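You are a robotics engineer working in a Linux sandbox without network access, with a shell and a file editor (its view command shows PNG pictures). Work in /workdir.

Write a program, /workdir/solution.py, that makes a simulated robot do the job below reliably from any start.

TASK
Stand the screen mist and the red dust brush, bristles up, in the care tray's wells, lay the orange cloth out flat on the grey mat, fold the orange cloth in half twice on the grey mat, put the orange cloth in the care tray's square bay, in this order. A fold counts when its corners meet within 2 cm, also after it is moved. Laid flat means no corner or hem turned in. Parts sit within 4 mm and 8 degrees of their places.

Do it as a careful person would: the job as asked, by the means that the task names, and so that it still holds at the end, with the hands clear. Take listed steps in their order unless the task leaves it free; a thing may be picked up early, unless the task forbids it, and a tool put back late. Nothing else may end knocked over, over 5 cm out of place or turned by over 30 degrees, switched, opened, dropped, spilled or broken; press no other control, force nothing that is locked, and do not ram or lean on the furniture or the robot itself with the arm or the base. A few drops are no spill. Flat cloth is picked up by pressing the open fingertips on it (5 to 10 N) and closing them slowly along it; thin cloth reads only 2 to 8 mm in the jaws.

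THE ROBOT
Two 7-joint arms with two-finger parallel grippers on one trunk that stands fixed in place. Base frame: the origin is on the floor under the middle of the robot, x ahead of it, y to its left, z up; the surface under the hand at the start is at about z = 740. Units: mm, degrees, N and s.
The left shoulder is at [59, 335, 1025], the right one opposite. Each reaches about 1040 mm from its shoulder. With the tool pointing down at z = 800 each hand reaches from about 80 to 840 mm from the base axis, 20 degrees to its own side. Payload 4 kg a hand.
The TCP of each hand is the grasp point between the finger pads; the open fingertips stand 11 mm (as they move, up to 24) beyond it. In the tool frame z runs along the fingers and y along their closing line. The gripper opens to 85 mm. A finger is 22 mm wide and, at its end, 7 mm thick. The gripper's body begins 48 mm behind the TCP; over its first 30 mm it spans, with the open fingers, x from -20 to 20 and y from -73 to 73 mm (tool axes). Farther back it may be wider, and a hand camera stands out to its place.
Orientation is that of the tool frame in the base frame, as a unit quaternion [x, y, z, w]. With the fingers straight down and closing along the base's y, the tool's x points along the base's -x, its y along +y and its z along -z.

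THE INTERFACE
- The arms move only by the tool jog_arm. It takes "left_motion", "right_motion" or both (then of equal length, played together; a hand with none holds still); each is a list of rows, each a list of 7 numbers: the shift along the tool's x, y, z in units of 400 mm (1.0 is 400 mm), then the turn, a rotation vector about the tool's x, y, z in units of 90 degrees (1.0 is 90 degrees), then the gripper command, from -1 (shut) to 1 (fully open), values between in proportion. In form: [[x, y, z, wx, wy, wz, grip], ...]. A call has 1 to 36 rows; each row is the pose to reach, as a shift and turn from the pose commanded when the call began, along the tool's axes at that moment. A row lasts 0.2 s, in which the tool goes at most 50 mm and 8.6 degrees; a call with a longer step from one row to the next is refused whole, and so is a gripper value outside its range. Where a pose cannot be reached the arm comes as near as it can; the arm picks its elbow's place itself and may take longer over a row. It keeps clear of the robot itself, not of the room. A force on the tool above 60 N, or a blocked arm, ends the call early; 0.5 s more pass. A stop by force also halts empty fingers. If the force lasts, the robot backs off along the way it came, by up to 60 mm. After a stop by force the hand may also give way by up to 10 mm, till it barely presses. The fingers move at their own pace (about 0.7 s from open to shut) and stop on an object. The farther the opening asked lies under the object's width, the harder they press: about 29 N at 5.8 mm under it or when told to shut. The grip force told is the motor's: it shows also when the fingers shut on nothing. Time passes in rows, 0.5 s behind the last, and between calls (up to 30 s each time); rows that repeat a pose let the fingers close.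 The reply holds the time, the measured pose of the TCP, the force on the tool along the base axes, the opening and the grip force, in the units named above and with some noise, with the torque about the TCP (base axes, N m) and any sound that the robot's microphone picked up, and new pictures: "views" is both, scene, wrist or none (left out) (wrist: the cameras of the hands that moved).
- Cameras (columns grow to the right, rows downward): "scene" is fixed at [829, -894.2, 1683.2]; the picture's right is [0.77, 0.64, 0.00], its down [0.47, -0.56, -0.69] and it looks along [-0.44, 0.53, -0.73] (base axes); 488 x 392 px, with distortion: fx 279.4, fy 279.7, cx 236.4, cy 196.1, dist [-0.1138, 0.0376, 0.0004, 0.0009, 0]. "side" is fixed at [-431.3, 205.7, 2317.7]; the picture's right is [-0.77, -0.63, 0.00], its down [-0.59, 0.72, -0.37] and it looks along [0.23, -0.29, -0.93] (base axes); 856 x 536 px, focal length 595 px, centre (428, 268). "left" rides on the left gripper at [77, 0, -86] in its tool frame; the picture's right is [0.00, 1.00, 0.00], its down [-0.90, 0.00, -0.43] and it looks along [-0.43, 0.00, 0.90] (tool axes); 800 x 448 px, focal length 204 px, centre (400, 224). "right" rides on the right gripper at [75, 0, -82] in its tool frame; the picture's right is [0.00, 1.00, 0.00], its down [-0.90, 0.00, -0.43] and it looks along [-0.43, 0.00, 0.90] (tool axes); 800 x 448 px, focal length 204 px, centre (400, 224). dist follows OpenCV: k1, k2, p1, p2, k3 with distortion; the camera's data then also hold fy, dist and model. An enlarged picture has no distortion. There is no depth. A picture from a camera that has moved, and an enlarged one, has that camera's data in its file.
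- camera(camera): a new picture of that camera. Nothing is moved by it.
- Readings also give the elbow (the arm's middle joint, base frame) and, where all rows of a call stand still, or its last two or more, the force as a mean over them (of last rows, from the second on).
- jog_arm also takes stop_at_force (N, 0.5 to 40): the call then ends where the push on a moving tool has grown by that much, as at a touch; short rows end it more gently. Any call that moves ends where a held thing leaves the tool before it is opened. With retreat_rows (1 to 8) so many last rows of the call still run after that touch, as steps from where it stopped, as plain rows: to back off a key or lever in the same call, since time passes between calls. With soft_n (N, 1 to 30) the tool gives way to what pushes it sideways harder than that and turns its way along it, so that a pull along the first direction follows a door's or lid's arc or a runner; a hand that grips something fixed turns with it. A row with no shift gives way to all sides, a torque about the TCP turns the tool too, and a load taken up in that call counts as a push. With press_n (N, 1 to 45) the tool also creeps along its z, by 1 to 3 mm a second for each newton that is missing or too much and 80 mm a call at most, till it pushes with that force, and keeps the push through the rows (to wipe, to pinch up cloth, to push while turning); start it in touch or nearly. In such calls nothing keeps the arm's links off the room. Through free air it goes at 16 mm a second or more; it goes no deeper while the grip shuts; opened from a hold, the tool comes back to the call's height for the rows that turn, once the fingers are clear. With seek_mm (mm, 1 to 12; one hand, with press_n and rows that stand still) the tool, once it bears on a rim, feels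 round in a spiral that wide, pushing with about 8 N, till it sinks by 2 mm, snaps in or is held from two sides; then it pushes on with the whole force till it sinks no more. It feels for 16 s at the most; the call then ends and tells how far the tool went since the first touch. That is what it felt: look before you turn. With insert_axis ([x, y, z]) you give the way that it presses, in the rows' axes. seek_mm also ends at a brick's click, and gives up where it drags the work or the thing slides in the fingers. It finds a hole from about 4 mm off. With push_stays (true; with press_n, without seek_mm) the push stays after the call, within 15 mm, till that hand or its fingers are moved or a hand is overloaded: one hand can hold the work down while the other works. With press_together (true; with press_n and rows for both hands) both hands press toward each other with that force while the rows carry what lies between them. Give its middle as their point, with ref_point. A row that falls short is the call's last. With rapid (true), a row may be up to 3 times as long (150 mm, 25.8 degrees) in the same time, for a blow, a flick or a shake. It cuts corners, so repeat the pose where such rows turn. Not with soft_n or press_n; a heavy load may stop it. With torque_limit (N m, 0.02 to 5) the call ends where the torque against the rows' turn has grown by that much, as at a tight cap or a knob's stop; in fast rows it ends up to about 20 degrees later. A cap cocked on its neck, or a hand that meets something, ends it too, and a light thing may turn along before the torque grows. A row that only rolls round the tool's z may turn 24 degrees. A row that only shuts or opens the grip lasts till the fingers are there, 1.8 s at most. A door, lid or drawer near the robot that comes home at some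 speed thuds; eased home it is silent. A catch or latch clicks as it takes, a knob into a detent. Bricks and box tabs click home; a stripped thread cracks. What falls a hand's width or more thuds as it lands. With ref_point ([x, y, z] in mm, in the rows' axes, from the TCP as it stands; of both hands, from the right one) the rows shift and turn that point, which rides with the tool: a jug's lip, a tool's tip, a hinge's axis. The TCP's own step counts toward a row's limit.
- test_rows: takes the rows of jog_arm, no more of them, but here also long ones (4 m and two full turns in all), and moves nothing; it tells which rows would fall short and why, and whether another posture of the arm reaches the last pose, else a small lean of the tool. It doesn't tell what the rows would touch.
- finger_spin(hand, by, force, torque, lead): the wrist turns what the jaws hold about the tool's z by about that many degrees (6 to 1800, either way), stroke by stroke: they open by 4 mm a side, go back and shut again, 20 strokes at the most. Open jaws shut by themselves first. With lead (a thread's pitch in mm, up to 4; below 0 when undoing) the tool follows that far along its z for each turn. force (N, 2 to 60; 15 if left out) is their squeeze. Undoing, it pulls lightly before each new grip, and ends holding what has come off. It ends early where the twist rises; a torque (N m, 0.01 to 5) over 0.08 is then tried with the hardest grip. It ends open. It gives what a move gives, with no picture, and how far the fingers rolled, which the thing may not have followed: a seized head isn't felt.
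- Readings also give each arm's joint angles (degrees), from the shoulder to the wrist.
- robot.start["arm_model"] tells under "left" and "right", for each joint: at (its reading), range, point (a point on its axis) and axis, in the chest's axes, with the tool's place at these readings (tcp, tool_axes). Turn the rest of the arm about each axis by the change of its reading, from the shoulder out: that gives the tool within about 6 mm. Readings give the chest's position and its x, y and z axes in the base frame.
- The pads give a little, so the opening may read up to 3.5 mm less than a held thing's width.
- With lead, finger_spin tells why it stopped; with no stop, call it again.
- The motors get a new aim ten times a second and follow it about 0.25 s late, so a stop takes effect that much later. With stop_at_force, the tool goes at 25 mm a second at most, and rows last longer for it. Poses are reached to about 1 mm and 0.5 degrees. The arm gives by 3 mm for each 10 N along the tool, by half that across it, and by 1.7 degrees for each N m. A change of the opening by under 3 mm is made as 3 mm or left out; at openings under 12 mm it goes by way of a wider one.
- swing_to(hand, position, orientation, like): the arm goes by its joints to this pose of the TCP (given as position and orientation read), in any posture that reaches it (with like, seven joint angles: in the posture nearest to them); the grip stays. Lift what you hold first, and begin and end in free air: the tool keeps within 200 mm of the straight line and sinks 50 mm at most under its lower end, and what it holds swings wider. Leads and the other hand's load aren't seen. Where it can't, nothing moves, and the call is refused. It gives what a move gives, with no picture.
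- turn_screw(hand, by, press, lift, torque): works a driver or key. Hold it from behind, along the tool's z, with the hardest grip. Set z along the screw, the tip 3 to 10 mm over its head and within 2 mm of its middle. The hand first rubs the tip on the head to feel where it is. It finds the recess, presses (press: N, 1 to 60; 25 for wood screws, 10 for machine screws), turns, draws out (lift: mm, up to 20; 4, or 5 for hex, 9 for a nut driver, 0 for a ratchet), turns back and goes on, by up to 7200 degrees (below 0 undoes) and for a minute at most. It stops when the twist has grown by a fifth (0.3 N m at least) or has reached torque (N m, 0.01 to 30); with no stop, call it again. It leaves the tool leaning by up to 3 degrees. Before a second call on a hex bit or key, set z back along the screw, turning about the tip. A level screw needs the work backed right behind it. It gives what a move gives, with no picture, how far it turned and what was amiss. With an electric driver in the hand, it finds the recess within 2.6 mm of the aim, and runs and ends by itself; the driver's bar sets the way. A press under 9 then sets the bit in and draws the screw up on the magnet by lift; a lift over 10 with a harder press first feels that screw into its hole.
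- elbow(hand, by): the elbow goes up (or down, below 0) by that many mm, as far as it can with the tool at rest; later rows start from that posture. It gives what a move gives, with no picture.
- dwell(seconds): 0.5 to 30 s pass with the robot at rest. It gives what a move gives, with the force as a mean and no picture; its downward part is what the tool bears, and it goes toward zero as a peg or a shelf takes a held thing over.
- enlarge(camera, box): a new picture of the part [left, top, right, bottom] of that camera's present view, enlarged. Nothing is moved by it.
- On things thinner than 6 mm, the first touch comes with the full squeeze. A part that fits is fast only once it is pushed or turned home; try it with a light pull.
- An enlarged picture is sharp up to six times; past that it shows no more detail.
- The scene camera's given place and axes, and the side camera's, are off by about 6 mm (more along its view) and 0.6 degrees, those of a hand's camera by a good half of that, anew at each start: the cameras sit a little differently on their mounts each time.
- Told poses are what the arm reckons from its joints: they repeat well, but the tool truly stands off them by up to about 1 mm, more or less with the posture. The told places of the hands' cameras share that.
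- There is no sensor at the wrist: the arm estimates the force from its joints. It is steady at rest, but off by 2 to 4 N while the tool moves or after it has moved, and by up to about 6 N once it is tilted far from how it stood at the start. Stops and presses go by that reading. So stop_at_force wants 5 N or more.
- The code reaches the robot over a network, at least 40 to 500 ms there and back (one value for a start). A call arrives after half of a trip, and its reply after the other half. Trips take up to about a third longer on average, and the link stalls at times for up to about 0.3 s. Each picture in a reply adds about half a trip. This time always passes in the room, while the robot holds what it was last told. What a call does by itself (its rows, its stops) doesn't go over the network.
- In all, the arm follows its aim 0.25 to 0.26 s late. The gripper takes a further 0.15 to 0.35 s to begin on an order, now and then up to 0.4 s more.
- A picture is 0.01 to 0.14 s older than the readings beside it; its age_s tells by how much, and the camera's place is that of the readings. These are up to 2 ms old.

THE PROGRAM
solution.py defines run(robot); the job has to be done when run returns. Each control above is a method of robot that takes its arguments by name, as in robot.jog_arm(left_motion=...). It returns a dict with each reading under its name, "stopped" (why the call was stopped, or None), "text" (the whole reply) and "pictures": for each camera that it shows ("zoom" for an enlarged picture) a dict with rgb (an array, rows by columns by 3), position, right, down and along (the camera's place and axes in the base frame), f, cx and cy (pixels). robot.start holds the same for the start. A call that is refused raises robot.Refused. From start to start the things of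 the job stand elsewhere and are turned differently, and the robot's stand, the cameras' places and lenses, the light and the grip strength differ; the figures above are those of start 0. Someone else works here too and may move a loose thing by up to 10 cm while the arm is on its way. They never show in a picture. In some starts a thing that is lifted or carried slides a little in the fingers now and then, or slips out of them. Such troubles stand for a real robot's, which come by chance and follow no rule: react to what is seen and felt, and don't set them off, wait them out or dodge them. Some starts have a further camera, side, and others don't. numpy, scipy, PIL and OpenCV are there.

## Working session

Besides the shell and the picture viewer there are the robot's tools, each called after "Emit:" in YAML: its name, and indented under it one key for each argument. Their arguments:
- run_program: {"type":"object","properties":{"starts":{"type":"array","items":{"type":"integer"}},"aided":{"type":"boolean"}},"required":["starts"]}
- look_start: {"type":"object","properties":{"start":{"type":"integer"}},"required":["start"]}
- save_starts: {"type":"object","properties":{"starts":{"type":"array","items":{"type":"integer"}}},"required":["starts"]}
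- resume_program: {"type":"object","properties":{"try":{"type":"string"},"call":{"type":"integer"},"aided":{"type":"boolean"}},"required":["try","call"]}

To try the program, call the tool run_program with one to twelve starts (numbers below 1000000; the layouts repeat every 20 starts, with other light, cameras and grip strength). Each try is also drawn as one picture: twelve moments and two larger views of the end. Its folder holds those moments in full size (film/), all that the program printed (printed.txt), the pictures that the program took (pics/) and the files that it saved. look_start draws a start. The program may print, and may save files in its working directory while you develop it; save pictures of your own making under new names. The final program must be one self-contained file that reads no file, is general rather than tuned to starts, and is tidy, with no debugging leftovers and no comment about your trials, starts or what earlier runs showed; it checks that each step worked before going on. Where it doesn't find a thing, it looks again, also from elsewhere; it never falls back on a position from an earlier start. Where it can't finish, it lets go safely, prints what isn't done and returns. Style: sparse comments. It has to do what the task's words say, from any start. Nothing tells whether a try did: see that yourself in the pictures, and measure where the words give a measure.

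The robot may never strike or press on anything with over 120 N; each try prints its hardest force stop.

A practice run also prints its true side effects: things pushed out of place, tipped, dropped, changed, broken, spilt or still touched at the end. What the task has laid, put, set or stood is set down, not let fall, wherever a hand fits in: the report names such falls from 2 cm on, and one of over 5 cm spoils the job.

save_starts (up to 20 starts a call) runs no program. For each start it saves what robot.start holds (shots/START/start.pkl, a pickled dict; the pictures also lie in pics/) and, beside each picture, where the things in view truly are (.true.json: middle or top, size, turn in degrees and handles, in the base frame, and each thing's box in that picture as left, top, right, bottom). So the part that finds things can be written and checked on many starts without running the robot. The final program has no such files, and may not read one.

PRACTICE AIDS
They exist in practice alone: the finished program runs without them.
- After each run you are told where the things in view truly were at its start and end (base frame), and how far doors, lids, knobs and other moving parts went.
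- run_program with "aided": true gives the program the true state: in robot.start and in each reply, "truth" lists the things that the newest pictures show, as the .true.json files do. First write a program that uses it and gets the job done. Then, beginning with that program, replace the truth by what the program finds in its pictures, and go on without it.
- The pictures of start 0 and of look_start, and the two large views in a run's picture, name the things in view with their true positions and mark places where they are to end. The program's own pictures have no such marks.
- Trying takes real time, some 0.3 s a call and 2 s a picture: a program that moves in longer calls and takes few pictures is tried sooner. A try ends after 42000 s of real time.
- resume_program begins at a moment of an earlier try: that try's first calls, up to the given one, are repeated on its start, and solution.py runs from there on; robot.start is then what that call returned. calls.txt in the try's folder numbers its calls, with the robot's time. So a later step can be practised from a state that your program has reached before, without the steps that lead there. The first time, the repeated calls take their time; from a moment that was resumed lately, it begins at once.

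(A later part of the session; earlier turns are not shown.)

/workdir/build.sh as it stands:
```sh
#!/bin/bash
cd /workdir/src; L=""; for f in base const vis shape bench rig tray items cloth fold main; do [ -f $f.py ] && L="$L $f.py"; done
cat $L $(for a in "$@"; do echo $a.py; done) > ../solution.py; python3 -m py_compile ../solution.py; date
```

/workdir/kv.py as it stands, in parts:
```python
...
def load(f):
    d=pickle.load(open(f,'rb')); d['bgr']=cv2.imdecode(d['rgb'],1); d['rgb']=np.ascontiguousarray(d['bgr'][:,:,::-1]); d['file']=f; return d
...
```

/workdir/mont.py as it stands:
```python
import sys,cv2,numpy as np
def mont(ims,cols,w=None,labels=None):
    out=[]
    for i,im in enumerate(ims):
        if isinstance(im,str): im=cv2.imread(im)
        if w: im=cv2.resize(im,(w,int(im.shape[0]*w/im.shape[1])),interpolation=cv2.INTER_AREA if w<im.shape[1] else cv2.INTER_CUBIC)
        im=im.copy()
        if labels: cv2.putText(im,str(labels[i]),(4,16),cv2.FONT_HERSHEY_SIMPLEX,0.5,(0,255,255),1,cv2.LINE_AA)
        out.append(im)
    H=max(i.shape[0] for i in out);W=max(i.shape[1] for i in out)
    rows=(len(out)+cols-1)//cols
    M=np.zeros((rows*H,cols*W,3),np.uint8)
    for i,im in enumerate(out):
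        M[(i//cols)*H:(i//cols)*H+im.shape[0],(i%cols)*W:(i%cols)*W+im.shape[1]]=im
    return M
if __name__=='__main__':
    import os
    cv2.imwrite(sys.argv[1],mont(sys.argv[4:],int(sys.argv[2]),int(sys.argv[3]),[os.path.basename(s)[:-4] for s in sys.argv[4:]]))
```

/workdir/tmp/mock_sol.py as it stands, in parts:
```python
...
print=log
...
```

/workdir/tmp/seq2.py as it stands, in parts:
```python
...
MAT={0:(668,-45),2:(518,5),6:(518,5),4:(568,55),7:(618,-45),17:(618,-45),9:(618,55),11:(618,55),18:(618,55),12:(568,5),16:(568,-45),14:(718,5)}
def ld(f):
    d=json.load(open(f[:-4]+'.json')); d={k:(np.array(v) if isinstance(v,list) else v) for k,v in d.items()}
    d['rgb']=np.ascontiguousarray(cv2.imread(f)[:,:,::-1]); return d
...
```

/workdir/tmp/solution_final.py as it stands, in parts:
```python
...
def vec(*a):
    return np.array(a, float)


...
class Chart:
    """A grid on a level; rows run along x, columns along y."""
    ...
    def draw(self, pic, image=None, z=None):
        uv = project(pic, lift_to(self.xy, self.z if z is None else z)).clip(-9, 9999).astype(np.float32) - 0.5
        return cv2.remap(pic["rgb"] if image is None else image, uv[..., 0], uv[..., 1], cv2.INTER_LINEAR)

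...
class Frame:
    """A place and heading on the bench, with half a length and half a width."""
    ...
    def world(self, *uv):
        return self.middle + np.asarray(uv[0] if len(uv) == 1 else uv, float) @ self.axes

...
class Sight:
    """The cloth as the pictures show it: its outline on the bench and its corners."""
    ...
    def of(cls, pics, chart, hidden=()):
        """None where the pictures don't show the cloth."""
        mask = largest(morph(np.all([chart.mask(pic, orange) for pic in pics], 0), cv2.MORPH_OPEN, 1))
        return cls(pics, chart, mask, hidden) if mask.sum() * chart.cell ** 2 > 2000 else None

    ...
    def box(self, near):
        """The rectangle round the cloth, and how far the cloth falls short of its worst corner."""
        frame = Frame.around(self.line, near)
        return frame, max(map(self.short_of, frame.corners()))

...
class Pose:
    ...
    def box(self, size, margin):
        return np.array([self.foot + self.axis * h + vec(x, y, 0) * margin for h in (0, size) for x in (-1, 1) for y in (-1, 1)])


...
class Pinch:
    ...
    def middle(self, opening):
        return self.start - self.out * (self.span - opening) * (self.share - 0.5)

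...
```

Emit:
run_program:
  starts: [400,401,402,406,407,412,414,417,418,421,422,426]
  aided: true

```text
start 400: the program crashed; ended at 518 s after 230 calls; force stops 0; side effects: microfibre is still touched; picture: runs/093_start400/film.png
truly, at the start (base frame, mm): screen mist middle [516.0, 294.0, 785.0], turned -87.0 degrees; red dust brush middle [508.0, 224.0, 768.0], turned 44.0 degrees; orange cloth middle [555.0, -303.0, 762.0], its own corners [[553.0, -313.0, 741.0], [534.0, -404.0, 741.0], [555.0, -283.0, 808.0], [616.0, -231.0, 741.0]], 27% lying open; grey mat top [668.0, -45.0, 740.0], turned -90.0 degrees; care tray's square bay top [657.0, 265.0, 744.0], turned -90.0 degrees; care tray middle [688.0, 265.0, 755.0], turned -90.0 degrees
truly, at the end (base frame, mm): screen mist middle [786.0, 323.0, 789.0], turned -87.0 degrees; red dust brush middle [787.0, 207.0, 772.0], turned 16.0 degrees; orange cloth middle [653.0, -40.0, 744.0], its own corners [[522.0, -107.0, 744.0], [779.0, -109.0, 742.0], [784.0, -109.0, 741.0], [524.0, -109.0, 741.0]], 45% lying open; grey mat top [668.0, -45.0, 740.0], turned -90.0 degrees; care tray's square bay top [657.0, 265.0, 744.0], turned -90.0 degrees; care tray middle [688.0, 265.0, 755.0], turned -90.0 degrees; white charging lead middle [767.0, -410.0, 742.0]; microscope work board middle [908.0, -15.0, 511.0], turned -90.0 degrees; wide plug middle [867.0, -436.0, 744.0], turned -90.0 degrees; black charging lead middle [768.0, -534.0, 742.0]
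FOLDED 488 298 True
Traceback (most recent call last):
  File "solution.py", line 1698, in run
    job.work()
    ~~~~~~~~^^
  File "solution.py", line 1684, in work
    self.steps[0][1]()
    ~~~~~~~~~~~~~~~~^^
  File "solution.py", line 1664, in fold_and_stow
    if self.fold_twice() and self.put_away():
       ~~~~~~~~~~~~~~~^^
  File "solution.py", line 1607, in fold_twice
    if self.fold_again(strip, depth):
       ~~~~~~~~~~~~~~~^^^^^^^^^^^^^^
  File "solution.py", line 1552, in fold_again
    if not self.gather(pinches, 7):
           ~~~~~~~~~~~^^^^^^^^^^^^
  File "solution.py", line 1167, in gather
    self.run({h: [(self.pos(h) + UP * 20,)] for h in pinches}, step=10, hold=1)
    ~~~~~~~~^^^^^^^^^^^^^^^^^^^^^^^^^^^^^^^^^^^^^^^^^^^^^^^^^^^^^^^^^^^^^^^^^^^
  File "solution.py", line 185, in run
    reply = self.call("jog_arm", **motions, **kw)
  File "solution.py", line 1705, in _cap
    if self.now['time_s']>515: raise RuntimeError('practice cap')
                               ^^^^^^^^^^^^^^^^^^^^^^^^^^^^^^^^^^
RuntimeError: practice cap

start 401: the program crashed; ended at 516 s after 245 calls; force stops 0; side effects: microfibre is still touched; picture: runs/093_start401/film.png
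truly, at the start (base frame, mm): screen mist middle [346.0, 287.0, 785.0], turned -65.0 degrees; red dust brush middle [365.0, 223.0, 768.0], turned 102.0 degrees; orange cloth middle [401.0, -264.0, 764.0], its own corners [[405.0, -269.0, 740.0], [388.0, -363.0, 741.0], [408.0, -234.0, 778.0], [436.0, -171.0, 741.0]], 23% lying open; grey mat top [518.0, 5.0, 740.0], turned -90.0 degrees; care tray's square bay top [507.0, 315.0, 744.0], turned -90.0 degrees; care tray middle [538.0, 315.0, 755.0], turned -90.0 degrees; white charging lead middle [617.0, -360.0, 742.0]; small flat plug middle [716.0, -334.0, 744.0], turned -90.0 degrees; wide plug middle [717.0, -386.0, 744.0], turned -90.0 degrees; black charging lead middle [617.0, -484.0, 742.0]; round pin plug middle [720.0, -458.0, 744.0], turned -90.0 degrees
truly, at the end (base frame, mm): screen mist middle [638.0, 379.0, 789.0], turned -66.0 degrees; red dust brush middle [638.0, 262.0, 772.0], turned 102.0 degrees; orange cloth middle [509.0, 138.0, 757.0], its own corners [[628.0, 160.0, 752.0], [513.0, 172.0, 746.0], [396.0, 93.0, 741.0], [421.0, 207.0, 741.0]], 28% lying open; grey mat top [518.0, 5.0, 740.0], turned -90.0 degrees; care tray's square bay top [508.0, 320.0, 744.0], turned -90.0 degrees; care tray middle [539.0, 320.0, 755.0], turned -90.0 degrees
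FOLDED 345 298 True
FOLDED 400 149 True
BAY 427 [9.7 5.3] [ 8. -7.] 15 out 2.0 seams 7.2
BAY 428 [9.4 5. ] [ 8. -6.] 15 out 2.0 seams 7.2
FOLDED 460 149 False
Traceback (most recent call last):
  File "solution.py", line 1698, in run
    job.work()
    ~~~~~~~~^^
  File "solution.py", line 1684, in work
    self.steps[0][1]()
    ~~~~~~~~~~~~~~~~^^
  File "solution.py", line 1664, in fold_and_stow
    if self.fold_twice() and self.put_away():
       ~~~~~~~~~~~~~~~^^
  File "solution.py", line 1601, in fold_twice
    if not self.fold_once(self.spread()):
                          ~~~~~~~~~~~^^
  File "solution.py", line 1449, in spread
    done = self.turn_out(sight, spent, stalls, misses) if sight.open > 0.3 else self.open_up(sight, misses)
                                                                                ~~~~~~~~~~~~^^^^^^^^^^^^^^^
  File "solution.py", line 1346, in open_up
    return self.turn_over()
           ~~~~~~~~~~~~~~^^
  File "solution.py", line 1309, in turn_over
    sight = self.look()
  File "solution.py", line 1256, in look
    sight = Sight.of([self.picture(h, area) for h in hands], Chart(view.world(0, -90), vec(300, 440), self.z + 1),
                      ~~~~~~~~~~~~^^^^^^^^^
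  File "solution.py", line 574, in picture
    return remounted(self.call("enlarge", camera=h, box=box)["pictures"]["zoom"], self.fixes[h])
                     ~~~~~~~~~^^^^^^^^^^^^^^^^^^^^^^^^^^^^^^
  File "solution.py", line 1705, in _cap
    if self.now['time_s']>515: raise RuntimeError('practice cap')
                               ^^^^^^^^^^^^^^^^^^^^^^^^^^^^^^^^^^
RuntimeError: practice cap

start 402: the program crashed; ended at 516 s after 263 calls; force stops 0; side effects: none; picture: runs/093_start402/film.png
truly, at the start (base frame, mm): screen mist middle [349.0, 353.0, 785.0], turned 64.0 degrees; red dust brush middle [340.0, 220.0, 768.0], turned -126.0 degrees; orange cloth middle [447.0, -240.0, 758.0], its own corners [[448.0, -248.0, 741.0], [458.0, -343.0, 741.0], [440.0, -263.0, 787.0], [493.0, -160.0, 741.0]], 26% lying open; grey mat top [518.0, 5.0, 740.0], turned -90.0 degrees; care tray's square bay top [507.0, 315.0, 744.0], turned -90.0 degrees; care tray middle [538.0, 315.0, 755.0], turned -90.0 degrees; white charging lead middle [617.0, -360.0, 742.0]
truly, at the end (base frame, mm): screen mist middle [636.0, 372.0, 789.0], turned 64.0 degrees; red dust brush middle [636.0, 256.0, 772.0], turned -126.0 degrees; orange cloth middle [514.0, -1.0, 741.0], its own corners [[660.0, -153.0, 743.0], [664.0, 146.0, 741.0], [366.0, 149.0, 741.0], [365.0, -145.0, 751.0]], 100% lying open; grey mat top [518.0, 5.0, 740.0], turned -90.0 degrees; care tray's square bay top [507.0, 315.0, 744.0], turned -90.0 degrees; care tray middle [538.0, 315.0, 755.0], turned -90.0 degrees; small flat plug middle [716.0, -334.0, 744.0], turned -90.0 degrees; white charging lead middle [617.0, -360.0, 742.0]; wide plug middle [717.0, -386.0,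 744.0], turned -90.0 degrees; silver phone middle [851.0, -355.0, 772.0], turned -90.0 degrees
Traceback (most recent call last):
  File "solution.py", line 1698, in run
    job.work()
    ~~~~~~~~^^
  File "solution.py", line 1684, in work
    self.steps[0][1]()
    ~~~~~~~~~~~~~~~~^^
  File "solution.py", line 1664, in fold_and_stow
    if self.fold_twice() and self.put_away():
       ~~~~~~~~~~~~~~~^^
  File "solution.py", line 1601, in fold_twice
    if not self.fold_once(self.spread()):
           ~~~~~~~~~~~~~~^^^^^^^^^^^^^^^
  File "solution.py", line 1512, in fold_once
    if not self.pinch(pinches):
           ~~~~~~~~~~^^^^^^^^^
  File "solution.py", line 1155, in pinch
    self.run({h: [(None,)] for h in pinches}, hold=4, press_n=press)
    ~~~~~~~~^^^^^^^^^^^^^^^^^^^^^^^^^^^^^^^^^^^^^^^^^^^^^^^^^^^^^^^^
  File "solution.py", line 185, in run
    reply = self.call("jog_arm", **motions, **kw)
  File "solution.py", line 1705, in _cap
    if self.now['time_s']>515: raise RuntimeError('practice cap')
                               ^^^^^^^^^^^^^^^^^^^^^^^^^^^^^^^^^^
RuntimeError: practice cap

start 406: the program crashed; ended at 517 s after 267 calls; force stops 0; side effects: microfibre is still touched; picture: runs/093_start406/film.png
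truly, at the start (base frame, mm): screen mist middle [343.0, 343.0, 785.0], turned -81.0 degrees; red dust brush middle [344.0, 250.0, 768.0], turned -147.0 degrees; orange cloth middle [411.0, -296.0, 762.0], its own corners [[423.0, -301.0, 741.0], [411.0, -393.0, 741.0], [399.0, -278.0, 807.0], [459.0, -199.0, 741.0]], 24% lying open; grey mat top [518.0, 5.0, 740.0], turned -90.0 degrees; care tray's square bay top [507.0, 315.0, 744.0], turned -90.0 degrees; care tray middle [538.0, 315.0, 755.0], turned -90.0 degrees; white charging lead middle [617.0, -360.0, 742.0]; small flat plug middle [716.0, -334.0, 744.0], turned -90.0 degrees; wide plug middle [717.0, -386.0, 744.0], turned -90.0 degrees; black charging lead middle [618.0, -484.0, 742.0]; round pin plug middle [720.0, -458.0, 744.0], turned -90.0 degrees
truly, at the end (base frame, mm): screen mist middle [637.0, 373.0, 789.0], turned -81.0 degrees; red dust brush middle [637.0, 258.0, 772.0], turned -147.0 degrees; orange cloth middle [515.0, 8.0, 743.0], its own corners [[383.0, -65.0, 741.0], [393.0, -54.0, 754.0], [647.0, -58.0, 741.0], [645.0, -61.0, 741.0]], 46% lying open; grey mat top [518.0, 5.0, 740.0], turned -90.0 degrees; care tray's square bay top [507.0, 315.0, 744.0], turned -90.0 degrees; care tray middle [538.0, 315.0, 755.0], turned -90.0 degrees; white charging lead middle [617.0, -360.0, 742.0]; small flat plug middle [716.0, -334.0, 744.0], turned -90.0 degrees; wide plug middle [717.0, -386.0, 744.0], turned -90.0 degrees; black charging lead middle [618.0, -484.0, 742.0]; silver phone middle [851.0, -355.0, 772.0], turned -90.0 degrees
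FOLDED 490 298 True
Traceback (most recent call last):
  File "solution.py", line 1698, in run
    job.work()
    ~~~~~~~~^^
  File "solution.py", line 1684, in work
    self.steps[0][1]()
    ~~~~~~~~~~~~~~~~^^
  File "solution.py", line 1664, in fold_and_stow
    if self.fold_twice() and self.put_away():
       ~~~~~~~~~~~~~~~^^
  File "solution.py", line 1607, in fold_twice
    if self.fold_again(strip, depth):
       ~~~~~~~~~~~~~~~^^^^^^^^^^^^^^
  File "solution.py", line 1552, in fold_again
    if not self.gather(pinches, 7):
           ~~~~~~~~~~~^^^^^^^^^^^^
  File "solution.py", line 1167, in gather
    self.run({h: [(self.pos(h) + UP * 20,)] for h in pinches}, step=10, hold=1)
    ~~~~~~~~^^^^^^^^^^^^^^^^^^^^^^^^^^^^^^^^^^^^^^^^^^^^^^^^^^^^^^^^^^^^^^^^^^^
  File "solution.py", line 185, in run
    reply = self.call("jog_arm", **motions, **kw)
  File "solution.py", line 1705, in _cap
    if self.now['time_s']>515: raise RuntimeError('practice cap')
                               ^^^^^^^^^^^^^^^^^^^^^^^^^^^^^^^^^^
RuntimeError: practice cap

start 407: the program crashed; ended at 517 s after 242 calls; force stops 0; side effects: none; picture: runs/093_start407/film.png
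truly, at the start (base frame, mm): screen mist middle [444.0, 254.0, 785.0], turned 36.0 degrees; red dust brush middle [468.0, 188.0, 768.0], turned 24.0 degrees; orange cloth middle [524.0, -261.0, 758.0], its own corners [[550.0, -269.0, 749.0], [546.0, -350.0, 741.0], [525.0, -241.0, 768.0], [588.0, -169.0, 741.0]], 29% lying open; grey mat top [618.0, -45.0, 740.0], turned -90.0 degrees; care tray's square bay top [607.0, 265.0, 744.0], turned -90.0 degrees; care tray middle [638.0, 265.0, 755.0], turned -90.0 degrees; white charging lead middle [717.0, -410.0, 742.0]
truly, at the end (base frame, mm): screen mist middle [737.0, 324.0, 789.0], turned 35.0 degrees; red dust brush middle [736.0, 208.0, 772.0], turned 26.0 degrees; orange cloth middle [615.0, -47.0, 742.0], its own corners [[764.0, 102.0, 741.0], [759.0, -190.0, 741.0], [463.0, -194.0, 741.0], [470.0, 98.0, 741.0]], 99% lying open; grey mat top [618.0, -45.0, 740.0], turned -90.0 degrees; care tray's square bay top [607.0, 265.0, 744.0], turned -90.0 degrees; care tray middle [638.0, 265.0, 755.0], turned -90.0 degrees; small flat plug middle [816.0, -384.0, 744.0], turned -90.0 degrees; white charging lead middle [717.0, -410.0, 742.0]; wide plug middle [817.0, -436.0, 744.0], turned -90.0 degrees; silver phone middle [951.0, -405.0, 772.0], turned -90.0 degrees; round pin plug middle [820.0, -508.0, 744.0], turned -90.0 degrees; black charging lead middle [718.0, -534.0, 742.0]; purple phone middle [933.0, -490.0, 772.0], turned -90.0 degrees; wide plug middle [817.0, -560.0, 744.0], turned -90.0 degrees
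Traceback (most recent call last):
  File "solution.py", line 1698, in run
    job.work()
    ~~~~~~~~^^
  File "solution.py", line 1684, in work
    self.steps[0][1]()
    ~~~~~~~~~~~~~~~~^^
  File "solution.py", line 1664, in fold_and_stow
    if self.fold_twice() and self.put_away():
       ~~~~~~~~~~~~~~~^^
  File "solution.py", line 1601, in fold_twice
    if not self.fold_once(self.spread()):
                          ~~~~~~~~~~~^^
  File "solution.py", line 1443, in spread
    sight = self.look() if spent else self.smoothed(self.look())
                                      ~~~~~~~~~~~~~^^^^^^^^^^^^^
  File "solution.py", line 1433, in smoothed
    before, sight = sight, self.smooth(sight)
                           ~~~~~~~~~~~^^^^^^^
  File "solution.py", line 1412, in smooth
    self.tug(sight, end, np.clip(end * self.centre() + CLOTH / 2 + beyond - hem, CLOTH - 2 * square.half[0] + 8, 70))
    ~~~~~~~~^^^^^^^^^^^^^^^^^^^^^^^^^^^^^^^^^^^^^^^^^^^^^^^^^^^^^^^^^^^^^^^^^^^^^^^^^^^^^^^^^^^^^^^^^^^^^^^^^^^^^^^^^
  File "solution.py", line 1403, in tug
    if free and self.touch_down(starts, tilts, dict.fromkeys(HANDS, 20), 60):
                ~~~~~~~~~~~~~~~^^^^^^^^^^^^^^^^^^^^^^^^^^^^^^^^^^^^^^^^^^^^^
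  File "solution.py", line 1145, in touch_down
    and self.run({h: [pose(h, 18), pose(h, 4)] for h in places}, step=25)):
        ~~~~~~~~^^^^^^^^^^^^^^^^^^^^^^^^^^^^^^^^^^^^^^^^^^^^^^^^^^^^^^^^^
  File "solution.py", line 185, in run
    reply = self.call("jog_arm", **motions, **kw)
  File "solution.py", line 1705, in _cap
    if self.now['time_s']>515: raise RuntimeError('practice cap')
                               ^^^^^^^^^^^^^^^^^^^^^^^^^^^^^^^^^^
RuntimeError: practice cap

start 412: the program crashed; ended at 518 s after 237 calls; force stops 0; side effects: microfibre is still touched; picture: runs/093_start412/film.png
truly, at the start (base frame, mm): screen mist middle [416.0, 326.0, 785.0], turned -89.0 degrees; red dust brush middle [416.0, 278.0, 768.0], turned -179.0 degrees; orange cloth middle [482.0, -245.0, 763.0], its own corners [[487.0, -262.0, 741.0], [497.0, -355.0, 741.0], [460.0, -214.0, 783.0], [496.0, -136.0, 741.0]], 23% lying open; grey mat top [568.0, 5.0, 740.0], turned -90.0 degrees; care tray's square bay top [557.0, 315.0, 744.0], turned -90.0 degrees; care tray middle [588.0, 315.0, 755.0], turned -90.0 degrees; white charging lead middle [667.0, -360.0, 742.0]; small flat plug middle [766.0, -334.0, 744.0], turned -90.0 degrees; black charging lead middle [667.0, -484.0, 742.0]; wide plug middle [767.0, -386.0, 744.0], turned -90.0 degrees
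truly, at the end (base frame, mm): screen mist middle [687.0, 375.0, 789.0], turned -88.0 degrees; red dust brush middle [688.0, 258.0, 772.0], turned -178.0 degrees; orange cloth middle [551.0, 5.0, 742.0], its own corners [[411.0, 153.0, 741.0], [409.0, -141.0, 750.0], [692.0, -132.0, 742.0], [690.0, 141.0, 741.0]], 94% lying open; grey mat top [568.0, 5.0, 740.0], turned -90.0 degrees; care tray's square bay top [558.0, 316.0, 744.0], turned -90.0 degrees; care tray middle [589.0, 316.0, 755.0], turned -90.0 degrees; small flat plug middle [766.0, -334.0, 744.0], turned -90.0 degrees; white charging lead middle [667.0, -360.0, 742.0]; wide plug middle [767.0, -386.0, 744.0], turned -90.0 degrees; silver phone middle [901.0, -355.0, 772.0], turned -90.0 degrees; round pin plug middle [770.0, -458.0, 744.0], turned -90.0 degrees; black charging lead middle [667.0, -484.0, 742.0]; purple phone middle [883.0, -440.0, 772.0], turned -90.0 degrees; wide plug middle [767.0, -510.0, 744.0], turned -90.0 degrees
Traceback (most recent call last):
  File "solution.py", line 1698, in run
    job.work()
    ~~~~~~~~^^
  File "solution.py", line 1684, in work
    self.steps[0][1]()
    ~~~~~~~~~~~~~~~~^^
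  File "solution.py", line 1664, in fold_and_stow
    if self.fold_twice() and self.put_away():
       ~~~~~~~~~~~~~~~^^
  File "solution.py", line 1601, in fold_twice
    if not self.fold_once(self.spread()):
                          ~~~~~~~~~~~^^
  File "solution.py", line 1449, in spread
    done = self.turn_out(sight, spent, stalls, misses) if sight.open > 0.3 else self.open_up(sight, misses)
           ~~~~~~~~~~~~~^^^^^^^^^^^^^^^^^^^^^^^^^^^^^^
  File "solution.py", line 1389, in turn_out
    self.lay_flat(way, span)
    ~~~~~~~~~~~~~^^^^^^^^^^^
  File "solution.py", line 1364, in lay_flat
    self.unpinch(HANDS, 18)
    ~~~~~~~~~~~~^^^^^^^^^^^
  File "solution.py", line 1215, in unpinch
    self.run({h: [(self.pos(h) + UP * 30,)] for h in hands}, step=15)
    ~~~~~~~~^^^^^^^^^^^^^^^^^^^^^^^^^^^^^^^^^^^^^^^^^^^^^^^^^^^^^^^^^
  File "solution.py", line 185, in run
    reply = self.call("jog_arm", **motions, **kw)
  File "solution.py", line 1705, in _cap
    if self.now['time_s']>515: raise RuntimeError('practice cap')
                               ^^^^^^^^^^^^^^^^^^^^^^^^^^^^^^^^^^
RuntimeError: practice cap

start 414: the program ran to its end; ended at 357 s after 186 calls; force stops 0; side effects: none; picture: runs/093_start414/film.png
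truly, at the start (base frame, mm): screen mist middle [552.0, 348.0, 785.0], turned 26.0 degrees; red dust brush middle [557.0, 263.0, 768.0], turned 119.0 degrees; orange cloth middle [627.0, -288.0, 766.0], its own corners [[624.0, -288.0, 741.0], [608.0, -381.0, 741.0], [676.0, -292.0, 782.0], [683.0, -174.0, 741.0]], 22% lying open; grey mat top [718.0, 5.0, 740.0], turned -90.0 degrees; care tray's square bay top [707.0, 315.0, 744.0], turned -90.0 degrees; care tray middle [738.0, 315.0, 755.0], turned -90.0 degrees
truly, at the end (base frame, mm): screen mist middle [837.0, 373.0, 789.0], turned 26.0 degrees; red dust brush middle [837.0, 257.0, 772.0], turned 118.0 degrees; orange cloth middle [704.0, 313.0, 746.0], its own corners [[646.0, 239.0, 752.0], [647.0, 235.0, 753.0], [642.0, 238.0, 746.0], [637.0, 234.0, 745.0]], 27% lying open; grey mat top [718.0, 5.0, 740.0], turned -90.0 degrees; care tray's square bay top [707.0, 316.0, 744.0], turned -90.0 degrees; care tray middle [738.0, 316.0, 755.0], turned -90.0 degrees
FOLDED 259 298 True
FOLDED 312 149 True
BAY 336 [ 5.1 -0.1] [1. 1.] 6 out -10.1 seams 2.3

start 417: the program ran to its end; ended at 410 s after 193 calls; force stops 0; side effects: none; picture: runs/093_start417/film.png
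truly, at the start (base frame, mm): screen mist middle [454.0, 283.0, 785.0], turned 21.0 degrees; red dust brush middle [447.0, 167.0, 768.0], turned -13.0 degrees; orange cloth middle [520.0, -311.0, 763.0], its own corners [[538.0, -302.0, 741.0], [512.0, -399.0, 741.0], [531.0, -289.0, 786.0], [580.0, -239.0, 741.0]], 23% lying open; grey mat top [618.0, -45.0, 740.0], turned -90.0 degrees; care tray's square bay top [607.0, 265.0, 744.0], turned -90.0 degrees; white charging lead middle [717.0, -410.0, 742.0]; care tray middle [638.0, 265.0, 755.0], turned -90.0 degrees; small flat plug middle [816.0, -384.0, 744.0], turned -90.0 degrees
truly, at the end (base frame, mm): screen mist middle [737.0, 327.0, 789.0], turned 20.0 degrees; red dust brush middle [737.0, 211.0, 772.0], turned -14.0 degrees; orange cloth middle [597.0, 278.0, 747.0], its own corners [[519.0, 217.0, 745.0], [520.0, 211.0, 745.0], [531.0, 211.0, 747.0], [534.0, 212.0, 748.0]], 27% lying open; grey mat top [618.0, -45.0, 740.0], turned -90.0 degrees; care tray's square bay top [608.0, 269.0, 744.0], turned -90.0 degrees; care tray middle [639.0, 269.0, 755.0], turned -90.0 degrees; white charging lead middle [717.0, -410.0, 742.0]
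FOLDED 304 298 True
FOLDED 363 149 True
BAY 389 [7.4 0.7] [-3. 16.] -4 out -1.4 seams 2.3

start 418: the program crashed; ended at 519 s after 235 calls; force stops 0; side effects: microfibre is still touched; picture: runs/093_start418/film.png
truly, at the start (base frame, mm): screen mist middle [457.0, 380.0, 785.0], turned 76.0 degrees; red dust brush middle [452.0, 313.0, 768.0], turned -75.0 degrees; orange cloth middle [502.0, -247.0, 758.0], its own corners [[533.0, -265.0, 741.0], [519.0, -334.0, 741.0], [514.0, -259.0, 793.0], [579.0, -151.0, 741.0]], 26% lying open; grey mat top [618.0, 55.0, 740.0], turned -90.0 degrees; care tray's square bay top [607.0, 365.0, 744.0], turned -90.0 degrees; care tray middle [638.0, 365.0, 755.0], turned -90.0 degrees; white charging lead middle [717.0, -310.0, 742.0]
truly, at the end (base frame, mm): screen mist middle [737.0, 425.0, 789.0], turned 76.0 degrees; red dust brush middle [737.0, 309.0, 772.0], turned -76.0 degrees; orange cloth middle [582.0, 71.0, 743.0], its own corners [[465.0, -70.0, 740.0], [736.0, -46.0, 746.0], [693.0, 237.0, 751.0], [524.0, 165.0, 744.0]], 81% lying open; grey mat top [618.0, 55.0, 740.0], turned -90.0 degrees; care tray's square bay top [607.0, 366.0, 744.0], turned -90.0 degrees; care tray middle [638.0, 366.0, 755.0], turned -90.0 degrees; white charging lead middle [717.0, -310.0, 742.0]; small flat plug middle [816.0, -284.0, 744.0], turned -90.0 degrees; black charging lead middle [717.0, -434.0, 742.0]; wide plug middle [817.0, -336.0, 744.0], turned -90.0 degrees
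FOLDED 287 298 True
FOLDED 347 149 True
BAY 374 [13.8 -0. ] [ 10. -12.] 19 out 7.0 seams 12.1
BAY 376 [13.6  0.2] [ 10. -12.] 19 out 7.0 seams 10.9
FOLDED 404 149 False
Traceback (most recent call last):
  File "solution.py", line 1698, in run
    job.work()
    ~~~~~~~~^^
  File "solution.py", line 1684, in work
    self.steps[0][1]()
    ~~~~~~~~~~~~~~~~^^
  File "solution.py", line 1664, in fold_and_stow
    if self.fold_twice() and self.put_away():
       ~~~~~~~~~~~~~~~^^
  File "solution.py", line 1601, in fold_twice
    if not self.fold_once(self.spread()):
                          ~~~~~~~~~~~^^
  File "solution.py", line 1443, in spread
    sight = self.look() if spent else self.smoothed(self.look())
                                      ~~~~~~~~~~~~~^^^^^^^^^^^^^
  File "solution.py", line 1433, in smoothed
    before, sight = sight, self.smooth(sight)
                           ~~~~~~~~~~~^^^^^^^
  File "solution.py", line 1412, in smooth
    self.tug(sight, end, np.clip(end * self.centre() + CLOTH / 2 + beyond - hem, CLOTH - 2 * square.half[0] + 8, 70))
    ~~~~~~~~^^^^^^^^^^^^^^^^^^^^^^^^^^^^^^^^^^^^^^^^^^^^^^^^^^^^^^^^^^^^^^^^^^^^^^^^^^^^^^^^^^^^^^^^^^^^^^^^^^^^^^^^^
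  File "solution.py", line 1405, in tug
    self.run({h: [(self.pos(h) + UP * 45,)] for h in HANDS}, step=25)
    ~~~~~~~~^^^^^^^^^^^^^^^^^^^^^^^^^^^^^^^^^^^^^^^^^^^^^^^^^^^^^^^^^
  File "solution.py", line 185, in run
    reply = self.call("jog_arm", **motions, **kw)
  File "solution.py", line 1705, in _cap
    if self.now['time_s']>515: raise RuntimeError('practice cap')
                               ^^^^^^^^^^^^^^^^^^^^^^^^^^^^^^^^^^
RuntimeError: practice cap

start 421: the program crashed; ended at 516 s after 238 calls; force stops 0; side effects: microfibre is still touched; picture: runs/093_start421/film.png
truly, at the start (base frame, mm): screen mist middle [346.0, 287.0, 785.0], turned -65.0 degrees; red dust brush middle [365.0, 223.0, 768.0], turned 102.0 degrees; orange cloth middle [401.0, -264.0, 764.0], its own corners [[405.0, -269.0, 740.0], [388.0, -363.0, 741.0], [408.0, -234.0, 778.0], [436.0, -171.0, 741.0]], 23% lying open; grey mat top [518.0, 5.0, 740.0], turned -90.0 degrees; care tray's square bay top [507.0, 315.0, 744.0], turned -90.0 degrees; care tray middle [538.0, 315.0, 755.0], turned -90.0 degrees; white charging lead middle [617.0, -360.0, 742.0]
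truly, at the end (base frame, mm): screen mist middle [637.0, 372.0, 789.0], turned -65.0 degrees; red dust brush middle [637.0, 256.0, 772.0], turned 102.0 degrees; orange cloth middle [619.0, 9.0, 751.0], its own corners [[572.0, 6.0, 741.0], [638.0, 117.0, 741.0], [644.0, 122.0, 745.0], [587.0, -72.0, 741.0]], 26% lying open; grey mat top [518.0, 5.0, 740.0], turned -90.0 degrees; care tray's square bay top [507.0, 315.0, 744.0], turned -90.0 degrees; small flat plug middle [716.0, -334.0, 744.0], turned -90.0 degrees; white charging lead middle [617.0, -360.0, 742.0]; wide plug middle [717.0, -386.0, 744.0], turned -90.0 degrees; care tray middle [538.0, 315.0, 755.0], turned -90.0 degrees; silver phone middle [851.0, -355.0, 772.0], turned -90.0 degrees; round pin plug middle [720.0, -458.0, 744.0], turned -90.0 degrees; black charging lead middle [617.0, -484.0, 742.0]; purple phone middle [833.0, -440.0, 772.0], turned -90.0 degrees
FOLDED 287 298 True
FOLDED 344 149 False
Traceback (most recent call last):
  File "solution.py", line 1698, in run
    job.work()
    ~~~~~~~~^^
  File "solution.py", line 1684, in work
    self.steps[0][1]()
    ~~~~~~~~~~~~~~~~^^
  File "solution.py", line 1664, in fold_and_stow
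    if self.fold_twice() and self.put_away():
       ~~~~~~~~~~~~~~~^^
  File "solution.py", line 1601, in fold_twice
    if not self.fold_once(self.spread()):
                          ~~~~~~~~~~~^^
  File "solution.py", line 1449, in spread
    done = self.turn_out(sight, spent, stalls, misses) if sight.open > 0.3 else self.open_up(sight, misses)
                                                                                ~~~~~~~~~~~~^^^^^^^^^^^^^^^
  File "solution.py", line 1338, in open_up
    if not self.pinch_best("right", sight, ends(sight, sight.line.mean(0), 60, misses), misses):
           ~~~~~~~~~~~~~~~^^^^^^^^^^^^^^^^^^^^^^^^^^^^^^^^^^^^^^^^^^^^^^^^^^^^^^^^^^^^^^^^^^^^^
  File "solution.py", line 1302, in pinch_best
    return self.pinch({h: in_turn(ranked, misses)}, tidy=False) if ranked else None
           ~~~~~~~~~~^^^^^^^^^^^^^^^^^^^^^^^^^^^^^^^^^^^^^^^^^^
  File "solution.py", line 1156, in pinch
    return self.gather(pinches, press, tidy)
           ~~~~~~~~~~~^^^^^^^^^^^^^^^^^^^^^^
  File "solution.py", line 1167, in gather
    self.run({h: [(self.pos(h) + UP * 20,)] for h in pinches}, step=10, hold=1)
    ~~~~~~~~^^^^^^^^^^^^^^^^^^^^^^^^^^^^^^^^^^^^^^^^^^^^^^^^^^^^^^^^^^^^^^^^^^^
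  File "solution.py", line 185, in run
    reply = self.call("jog_arm", **motions, **kw)
  File "solution.py", line 1705, in _cap
    if self.now['time_s']>515: raise RuntimeError('practice cap')
                               ^^^^^^^^^^^^^^^^^^^^^^^^^^^^^^^^^^
RuntimeError: practice cap

start 422: the program crashed; ended at 517 s after 241 calls; force stops 0; side effects: microfibre is still touched; picture: runs/093_start422/film.png
truly, at the start (base frame, mm): screen mist middle [349.0, 353.0, 785.0], turned 64.0 degrees; red dust brush middle [340.0, 220.0, 768.0], turned -126.0 degrees; orange cloth middle [447.0, -240.0, 758.0], its own corners [[448.0, -248.0, 741.0], [458.0, -344.0, 741.0], [440.0, -263.0, 787.0], [493.0, -160.0, 741.0]], 26% lying open; grey mat top [518.0, 5.0, 740.0], turned -90.0 degrees; care tray's square bay top [507.0, 315.0, 744.0], turned -90.0 degrees; care tray middle [538.0, 315.0, 755.0], turned -90.0 degrees; white charging lead middle [617.0, -360.0, 742.0]; small flat plug middle [716.0, -334.0, 744.0], turned -90.0 degrees; wide plug middle [717.0, -386.0, 744.0], turned -90.0 degrees; black charging lead middle [617.0, -484.0, 742.0]; round pin plug middle [720.0, -458.0, 744.0], turned -90.0 degrees; silver phone middle [851.0, -355.0, 772.0], turned -90.0 degrees
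truly, at the end (base frame, mm): screen mist middle [636.0, 372.0, 789.0], turned 63.0 degrees; red dust brush middle [637.0, 256.0, 772.0], turned 175.0 degrees; orange cloth middle [517.0, 9.0, 761.0], its own corners [[628.0, -57.0, 743.0], [410.0, -63.0, 749.0], [403.0, -65.0, 741.0], [629.0, -61.0, 741.0]], 41% lying open; grey mat top [518.0, 5.0, 740.0], turned -90.0 degrees; care tray's square bay top [507.0, 315.0, 744.0], turned -90.0 degrees; care tray middle [538.0, 315.0, 755.0], turned -90.0 degrees; white charging lead middle [617.0, -360.0, 742.0]; small flat plug middle [716.0, -334.0, 744.0], turned -90.0 degrees; wide plug middle [717.0, -386.0, 744.0], turned -90.0 degrees; black charging lead middle [617.0, -484.0, 742.0]; silver phone middle [851.0, -355.0, 772.0], turned -90.0 degrees
FOLDED 481 298 True
Traceback (most recent call last):
  File "solution.py", line 1698, in run
    job.work()
    ~~~~~~~~^^
  File "solution.py", line 1684, in work
    self.steps[0][1]()
    ~~~~~~~~~~~~~~~~^^
  File "solution.py", line 1664, in fold_and_stow
    if self.fold_twice() and self.put_away():
       ~~~~~~~~~~~~~~~^^
  File "solution.py", line 1607, in fold_twice
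    if self.fold_again(strip, depth):
       ~~~~~~~~~~~~~~~^^^^^^^^^^^^^^
  File "solution.py", line 1556, in fold_again
    if self.left_behind("right", Frame(pinches["right"].start + across * 30, strip.angle, (4, 6))) > 0.5:
       ~~~~~~~~~~~~~~~~^^^^^^^^^^^^^^^^^^^^^^^^^^^^^^^^^^^^^^^^^^^^^^^^^^^^^^^^^^^^^^^^^^^^^^^^^^^
  File "solution.py", line 1565, in left_behind
    pic = self.picture(h)
  File "solution.py", line 566, in picture
    return remounted(self.raw_picture(h), self.fixes[h])
                     ~~~~~~~~~~~~~~~~^^^
  File "solution.py", line 561, in raw_picture
    return self.call("camera", camera=h)["pictures"][h]
           ~~~~~~~~~^^^^^^^^^^^^^^^^^^^^
  File "solution.py", line 1705, in _cap
    if self.now['time_s']>515: raise RuntimeError('practice cap')
                               ^^^^^^^^^^^^^^^^^^^^^^^^^^^^^^^^^^
RuntimeError: practice cap

start 426: the program crashed; ended at 518 s after 248 calls; force stops 0; side effects: microfibre is still touched; picture: runs/093_start426/film.png
truly, at the start (base frame, mm): screen mist middle [343.0, 343.0, 785.0], turned -81.0 degrees; red dust brush middle [344.0, 250.0, 768.0], turned -147.0 degrees; orange cloth middle [411.0, -296.0, 762.0], its own corners [[423.0, -301.0, 741.0], [411.0, -393.0, 741.0], [399.0, -278.0, 807.0], [459.0, -199.0, 741.0]], 24% lying open; grey mat top [518.0, 5.0, 740.0], turned -90.0 degrees; care tray's square bay top [507.0, 315.0, 744.0], turned -90.0 degrees; care tray middle [538.0, 315.0, 755.0], turned -90.0 degrees; white charging lead middle [617.0, -360.0, 742.0]; small flat plug middle [716.0, -334.0, 744.0], turned -90.0 degrees; wide plug middle [717.0, -386.0, 744.0], turned -90.0 degrees; black charging lead middle [618.0, -484.0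, 742.0]; round pin plug middle [720.0, -458.0, 744.0], turned -90.0 degrees; silver phone middle [851.0, -355.0, 772.0], turned -90.0 degrees
truly, at the end (base frame, mm): screen mist middle [637.0, 372.0, 789.0], turned -80.0 degrees; red dust brush middle [636.0, 257.0, 772.0], turned -146.0 degrees; orange cloth middle [454.0, 126.0, 1039.0], its own corners [[419.0, 102.0, 885.0], [502.0, 156.0, 1043.0], [528.0, 53.0, 1107.0], [404.0, 99.0, 900.0]], 15% lying open; grey mat top [518.0, 5.0, 740.0], turned -90.0 degrees; care tray's square bay top [507.0, 315.0, 744.0], turned -90.0 degrees; care tray middle [538.0, 315.0, 755.0], turned -90.0 degrees
FOLDED 445 298 True
FOLDED 498 149 False
Traceback (most recent call last):
  File "solution.py", line 1698, in run
    job.work()
    ~~~~~~~~^^
  File "solution.py", line 1684, in work
    self.steps[0][1]()
    ~~~~~~~~~~~~~~~~^^
  File "solution.py", line 1664, in fold_and_stow
    if self.fold_twice() and self.put_away():
       ~~~~~~~~~~~~~~~^^
  File "solution.py", line 1601, in fold_twice
    if not self.fold_once(self.spread()):
                          ~~~~~~~~~~~^^
  File "solution.py", line 1449, in spread
    done = self.turn_out(sight, spent, stalls, misses) if sight.open > 0.3 else self.open_up(sight, misses)
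                                                                                ~~~~~~~~~~~~^^^^^^^^^^^^^^^
  File "solution.py", line 1340, in open_up
    self.trail()
    ~~~~~~~~~~^^
  File "solution.py", line 1328, in trail
    self.carry({"right": [self.tip_pose("right", lane, v, z, yaw)
    ~~~~~~~~~~^^^^^^^^^^^^^^^^^^^^^^^^^^^^^^^^^^^^^^^^^^^^^^^^^^^
  File "solution.py", line 1194, in carry
    self.run(paths, step=step, hold=hold)
    ~~~~~~~~^^^^^^^^^^^^^^^^^^^^^^^^^^^^^
  File "solution.py", line 185, in run
    reply = self.call("jog_arm", **motions, **kw)
  File "solution.py", line 1705, in _cap
    if self.now['time_s']>515: raise RuntimeError('practice cap')
                               ^^^^^^^^^^^^^^^^^^^^^^^^^^^^^^^^^^
RuntimeError: practice cap
```

```bash
cd /workdir; ./build.sh; cmp solution.py tmp/solution_final.py && echo plain; grep -c "practice cap" solution.py; cat > tmp/bay3.py <<'E'
import sys; sys.path[:0]=['/workdir/tmp','/workdir']
from seq2 import *
MAT[1]=(518,5)
I=[];L=[]
for s in [401,418,414,417,421,426]:
    fs=sorted(glob.glob(f'/workdir/runs/093_start{s}/pics/*_zoom.png'),key=lambda f:int(os.path.basename(f).split('_')[0]))
    mat=S.Frame(MAT[s%20],0); bay=S.Frame(mat.world(-11,310),0,(95,95)); last=-99; lp=-99; prev=None
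    for f in fs:
        p=json.load(open(f[:-4]+'.json')); n=int(os.path.basename(f).split('_')[0])
        if 1040<p['position'][2]<1120 and abs(p['position'][1]-bay.middle[1])<40 and abs(p['position'][0]-bay.middle[0]-15)<50:
            if n-last>12: I.append(S.Chart(bay.middle,S.vec(130,130),749,1).draw(ld(f))[::-1,::-1,::-1]); L.append(f'{s} {n} bay')
            last=n
        elif p['position'][2]>1100 and p['position'][1]<mat.middle[1] and n>150 and n-lp>8:
            pic=ld(f); si=S.Sight.of([pic],S.Chart(mat.world(-60,-60),S.vec(200,200),742))
            if si and 0.2<si.open<0.29 and abs(si.box(0)[0].half-76).max()<14:
                fr,gap=si.box(0); print(s,n,(2*fr.half-149).round(1),round(gap)); lp=n
                I.append(S.Chart(fr.middle,S.vec(130,130),742,1).draw(pic)[::-1,::-1,::-1]); L.append(f'{s} {n} packet')
cv2.imwrite('/workdir/tmp/a.png',mont(I,4,261,L))
E
python3 tmp/bay3.py
```

```text
plain
0
401 232 [6.2 0. ] 7
418 197 [ 7.5 14.1] 12
414 196 [5.6 1.1] 6
417 204 [7.3 6.5] 10
421 196 [6.  7.5] 15
426 279 [5.  3.7] 9
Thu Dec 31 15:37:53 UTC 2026
```

View /workdir/tmp/a.png

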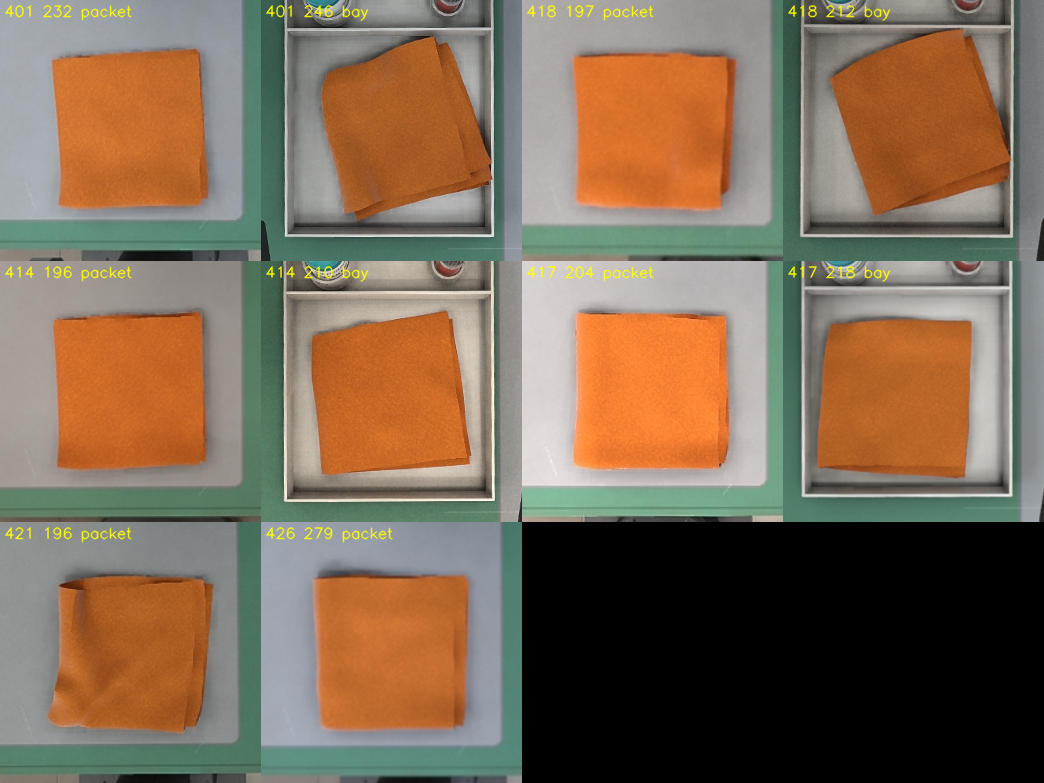

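```bash
cd /workdir; cmp solution.py tmp/solution_final.py && echo same; wc solution.py; python3 -m py_compile solution.py && echo ok; grep -n "open(\|imwrite\|np.load\|pickle\|truth" solution.py | head; diff tmp/solution_092.py solution.py; ls tries 2>/dev/null | tail -5; ls
```

```text
same
 1701 10363 83651 solution.py
ok
210,212c210,212
< TOW = ((-108, -290, 20, 12, 0), (-75, -195, 32, -15, 0), (-54, -107, 52, -28, 4), (-31, -61, 56, -35, 8), (-5, -15, 52, -40, 12),
<        (19, 23, 40, -43, 12))
< PATIENCE = 2100.0
---
> TOW = ((-110, -290, 20, 12, 0), (-82, -195, 32, -13, 0), (-63, -107, 52, -26, 4), (-41, -60, 56, -34, 8), (-15, -13, 52, -40, 12),
>        (12, 26, 40, -43, 12))
> PATIENCE = 3400.0
429a430,434
>     def seams(self, points):
>         """How far the sharpest changes of light at the points stand out from the grain, as at the hem of a layer."""
>         change = self.chart.read(np.hypot(*np.gradient(self.shades[0][0])), points)
>         return np.percentile(change, 98) / max(np.median(change), 0.004)
> 
772c777
<                              1.3 * (drawn & seen).sum() / max(seen.sum(), drawn.sum(), 10))
---
>                              1.3 * (drawn & seen).sum() / max(0 if sunk else seen.sum(), drawn.sum(), 10))
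1418c1423,1424
<         return (square.half.min() > CLOTH / 2 - 4.5 and gap < blunt and sight.area > 3.84 * square.half.prod()
---
>         fill = sight.area / (4 * square.half.prod())
>         return (square.half.min() > CLOTH / 2 - 4.5 and ((gap < blunt and fill > 0.96) or (gap < 13 and fill > 0.972))
1583c1589
<         self.lay_down({"left": bay.world(37, 48)}, {"left": vec(bay.angle - 45, 12, 0)}, way, [(12, 22, 0)], self.z + FLOOR, 7)
---
>         self.lay_down({"left": bay.world(35, 52)}, {"left": vec(bay.angle - 45, 12, 0)}, way, [(12, 22, 0)], self.z + FLOOR, 7)
1586c1592
<     def folded(self, length, width):
---
>     def folded(self, length, width, blunt):
1590,1591c1596,1597
<         fault = max(off.max() / 9, np.ptp(off) / 9, -off.min() / 22, gap / 19, abs(frame.angle - self.mat.angle) / 20)
<         return frame if fault < (1 if self.time_left() > 200 else 1.4) else None
---
>         fault = max(off.max() / 9, np.ptp(off) / 9, -off.min() / 22, gap / blunt, abs(frame.angle - self.mat.angle) / 20)
>         return frame if fault < (1 if self.time_left() > 300 else 1.4) else None
1598c1604
<             strip = self.folded(CLOTH, CLOTH / 2)
---
>             strip = self.folded(CLOTH, CLOTH / 2, 14.5)
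1612c1618
<         """Whether the cloth lies in the bay, still folded."""
---
>         """Whether the cloth lies in the bay, with its layers still together at the free corner."""
1614c1620,1624
<         return bool(sight) and sight.box(bay.angle)[0].half.max() < CLOTH / 4 + 4.5 and bay.outside(sight.line).max() < 6
---
>         if not sight:
>             return False
>         packet = sight.box(bay.angle)[0]
>         corner = packet.world(np.mgrid[13:52, 13:52].reshape(2, -1).T - packet.half)
>         return packet.half.max() < CLOTH / 4 + 4.5 and bay.outside(sight.line).max() < 8 and sight.seams(corner) < 4
1636c1646
<             packet = self.folded(CLOTH / 2, CLOTH / 2)
---
>             packet = self.folded(CLOTH / 2, CLOTH / 2, 19)
1646c1656
<             if self.time_left() < 150:
---
>             if self.time_left() < 300:
__pycache__
build.sh
feat.py
kv.py
lb.py
lib.py
mkresume.py
mock.py
mont.py
pics
runs
seq.py
shots
show.sh
solution.py
src
start0
story.py
summ.py
tmp
tv.py
```

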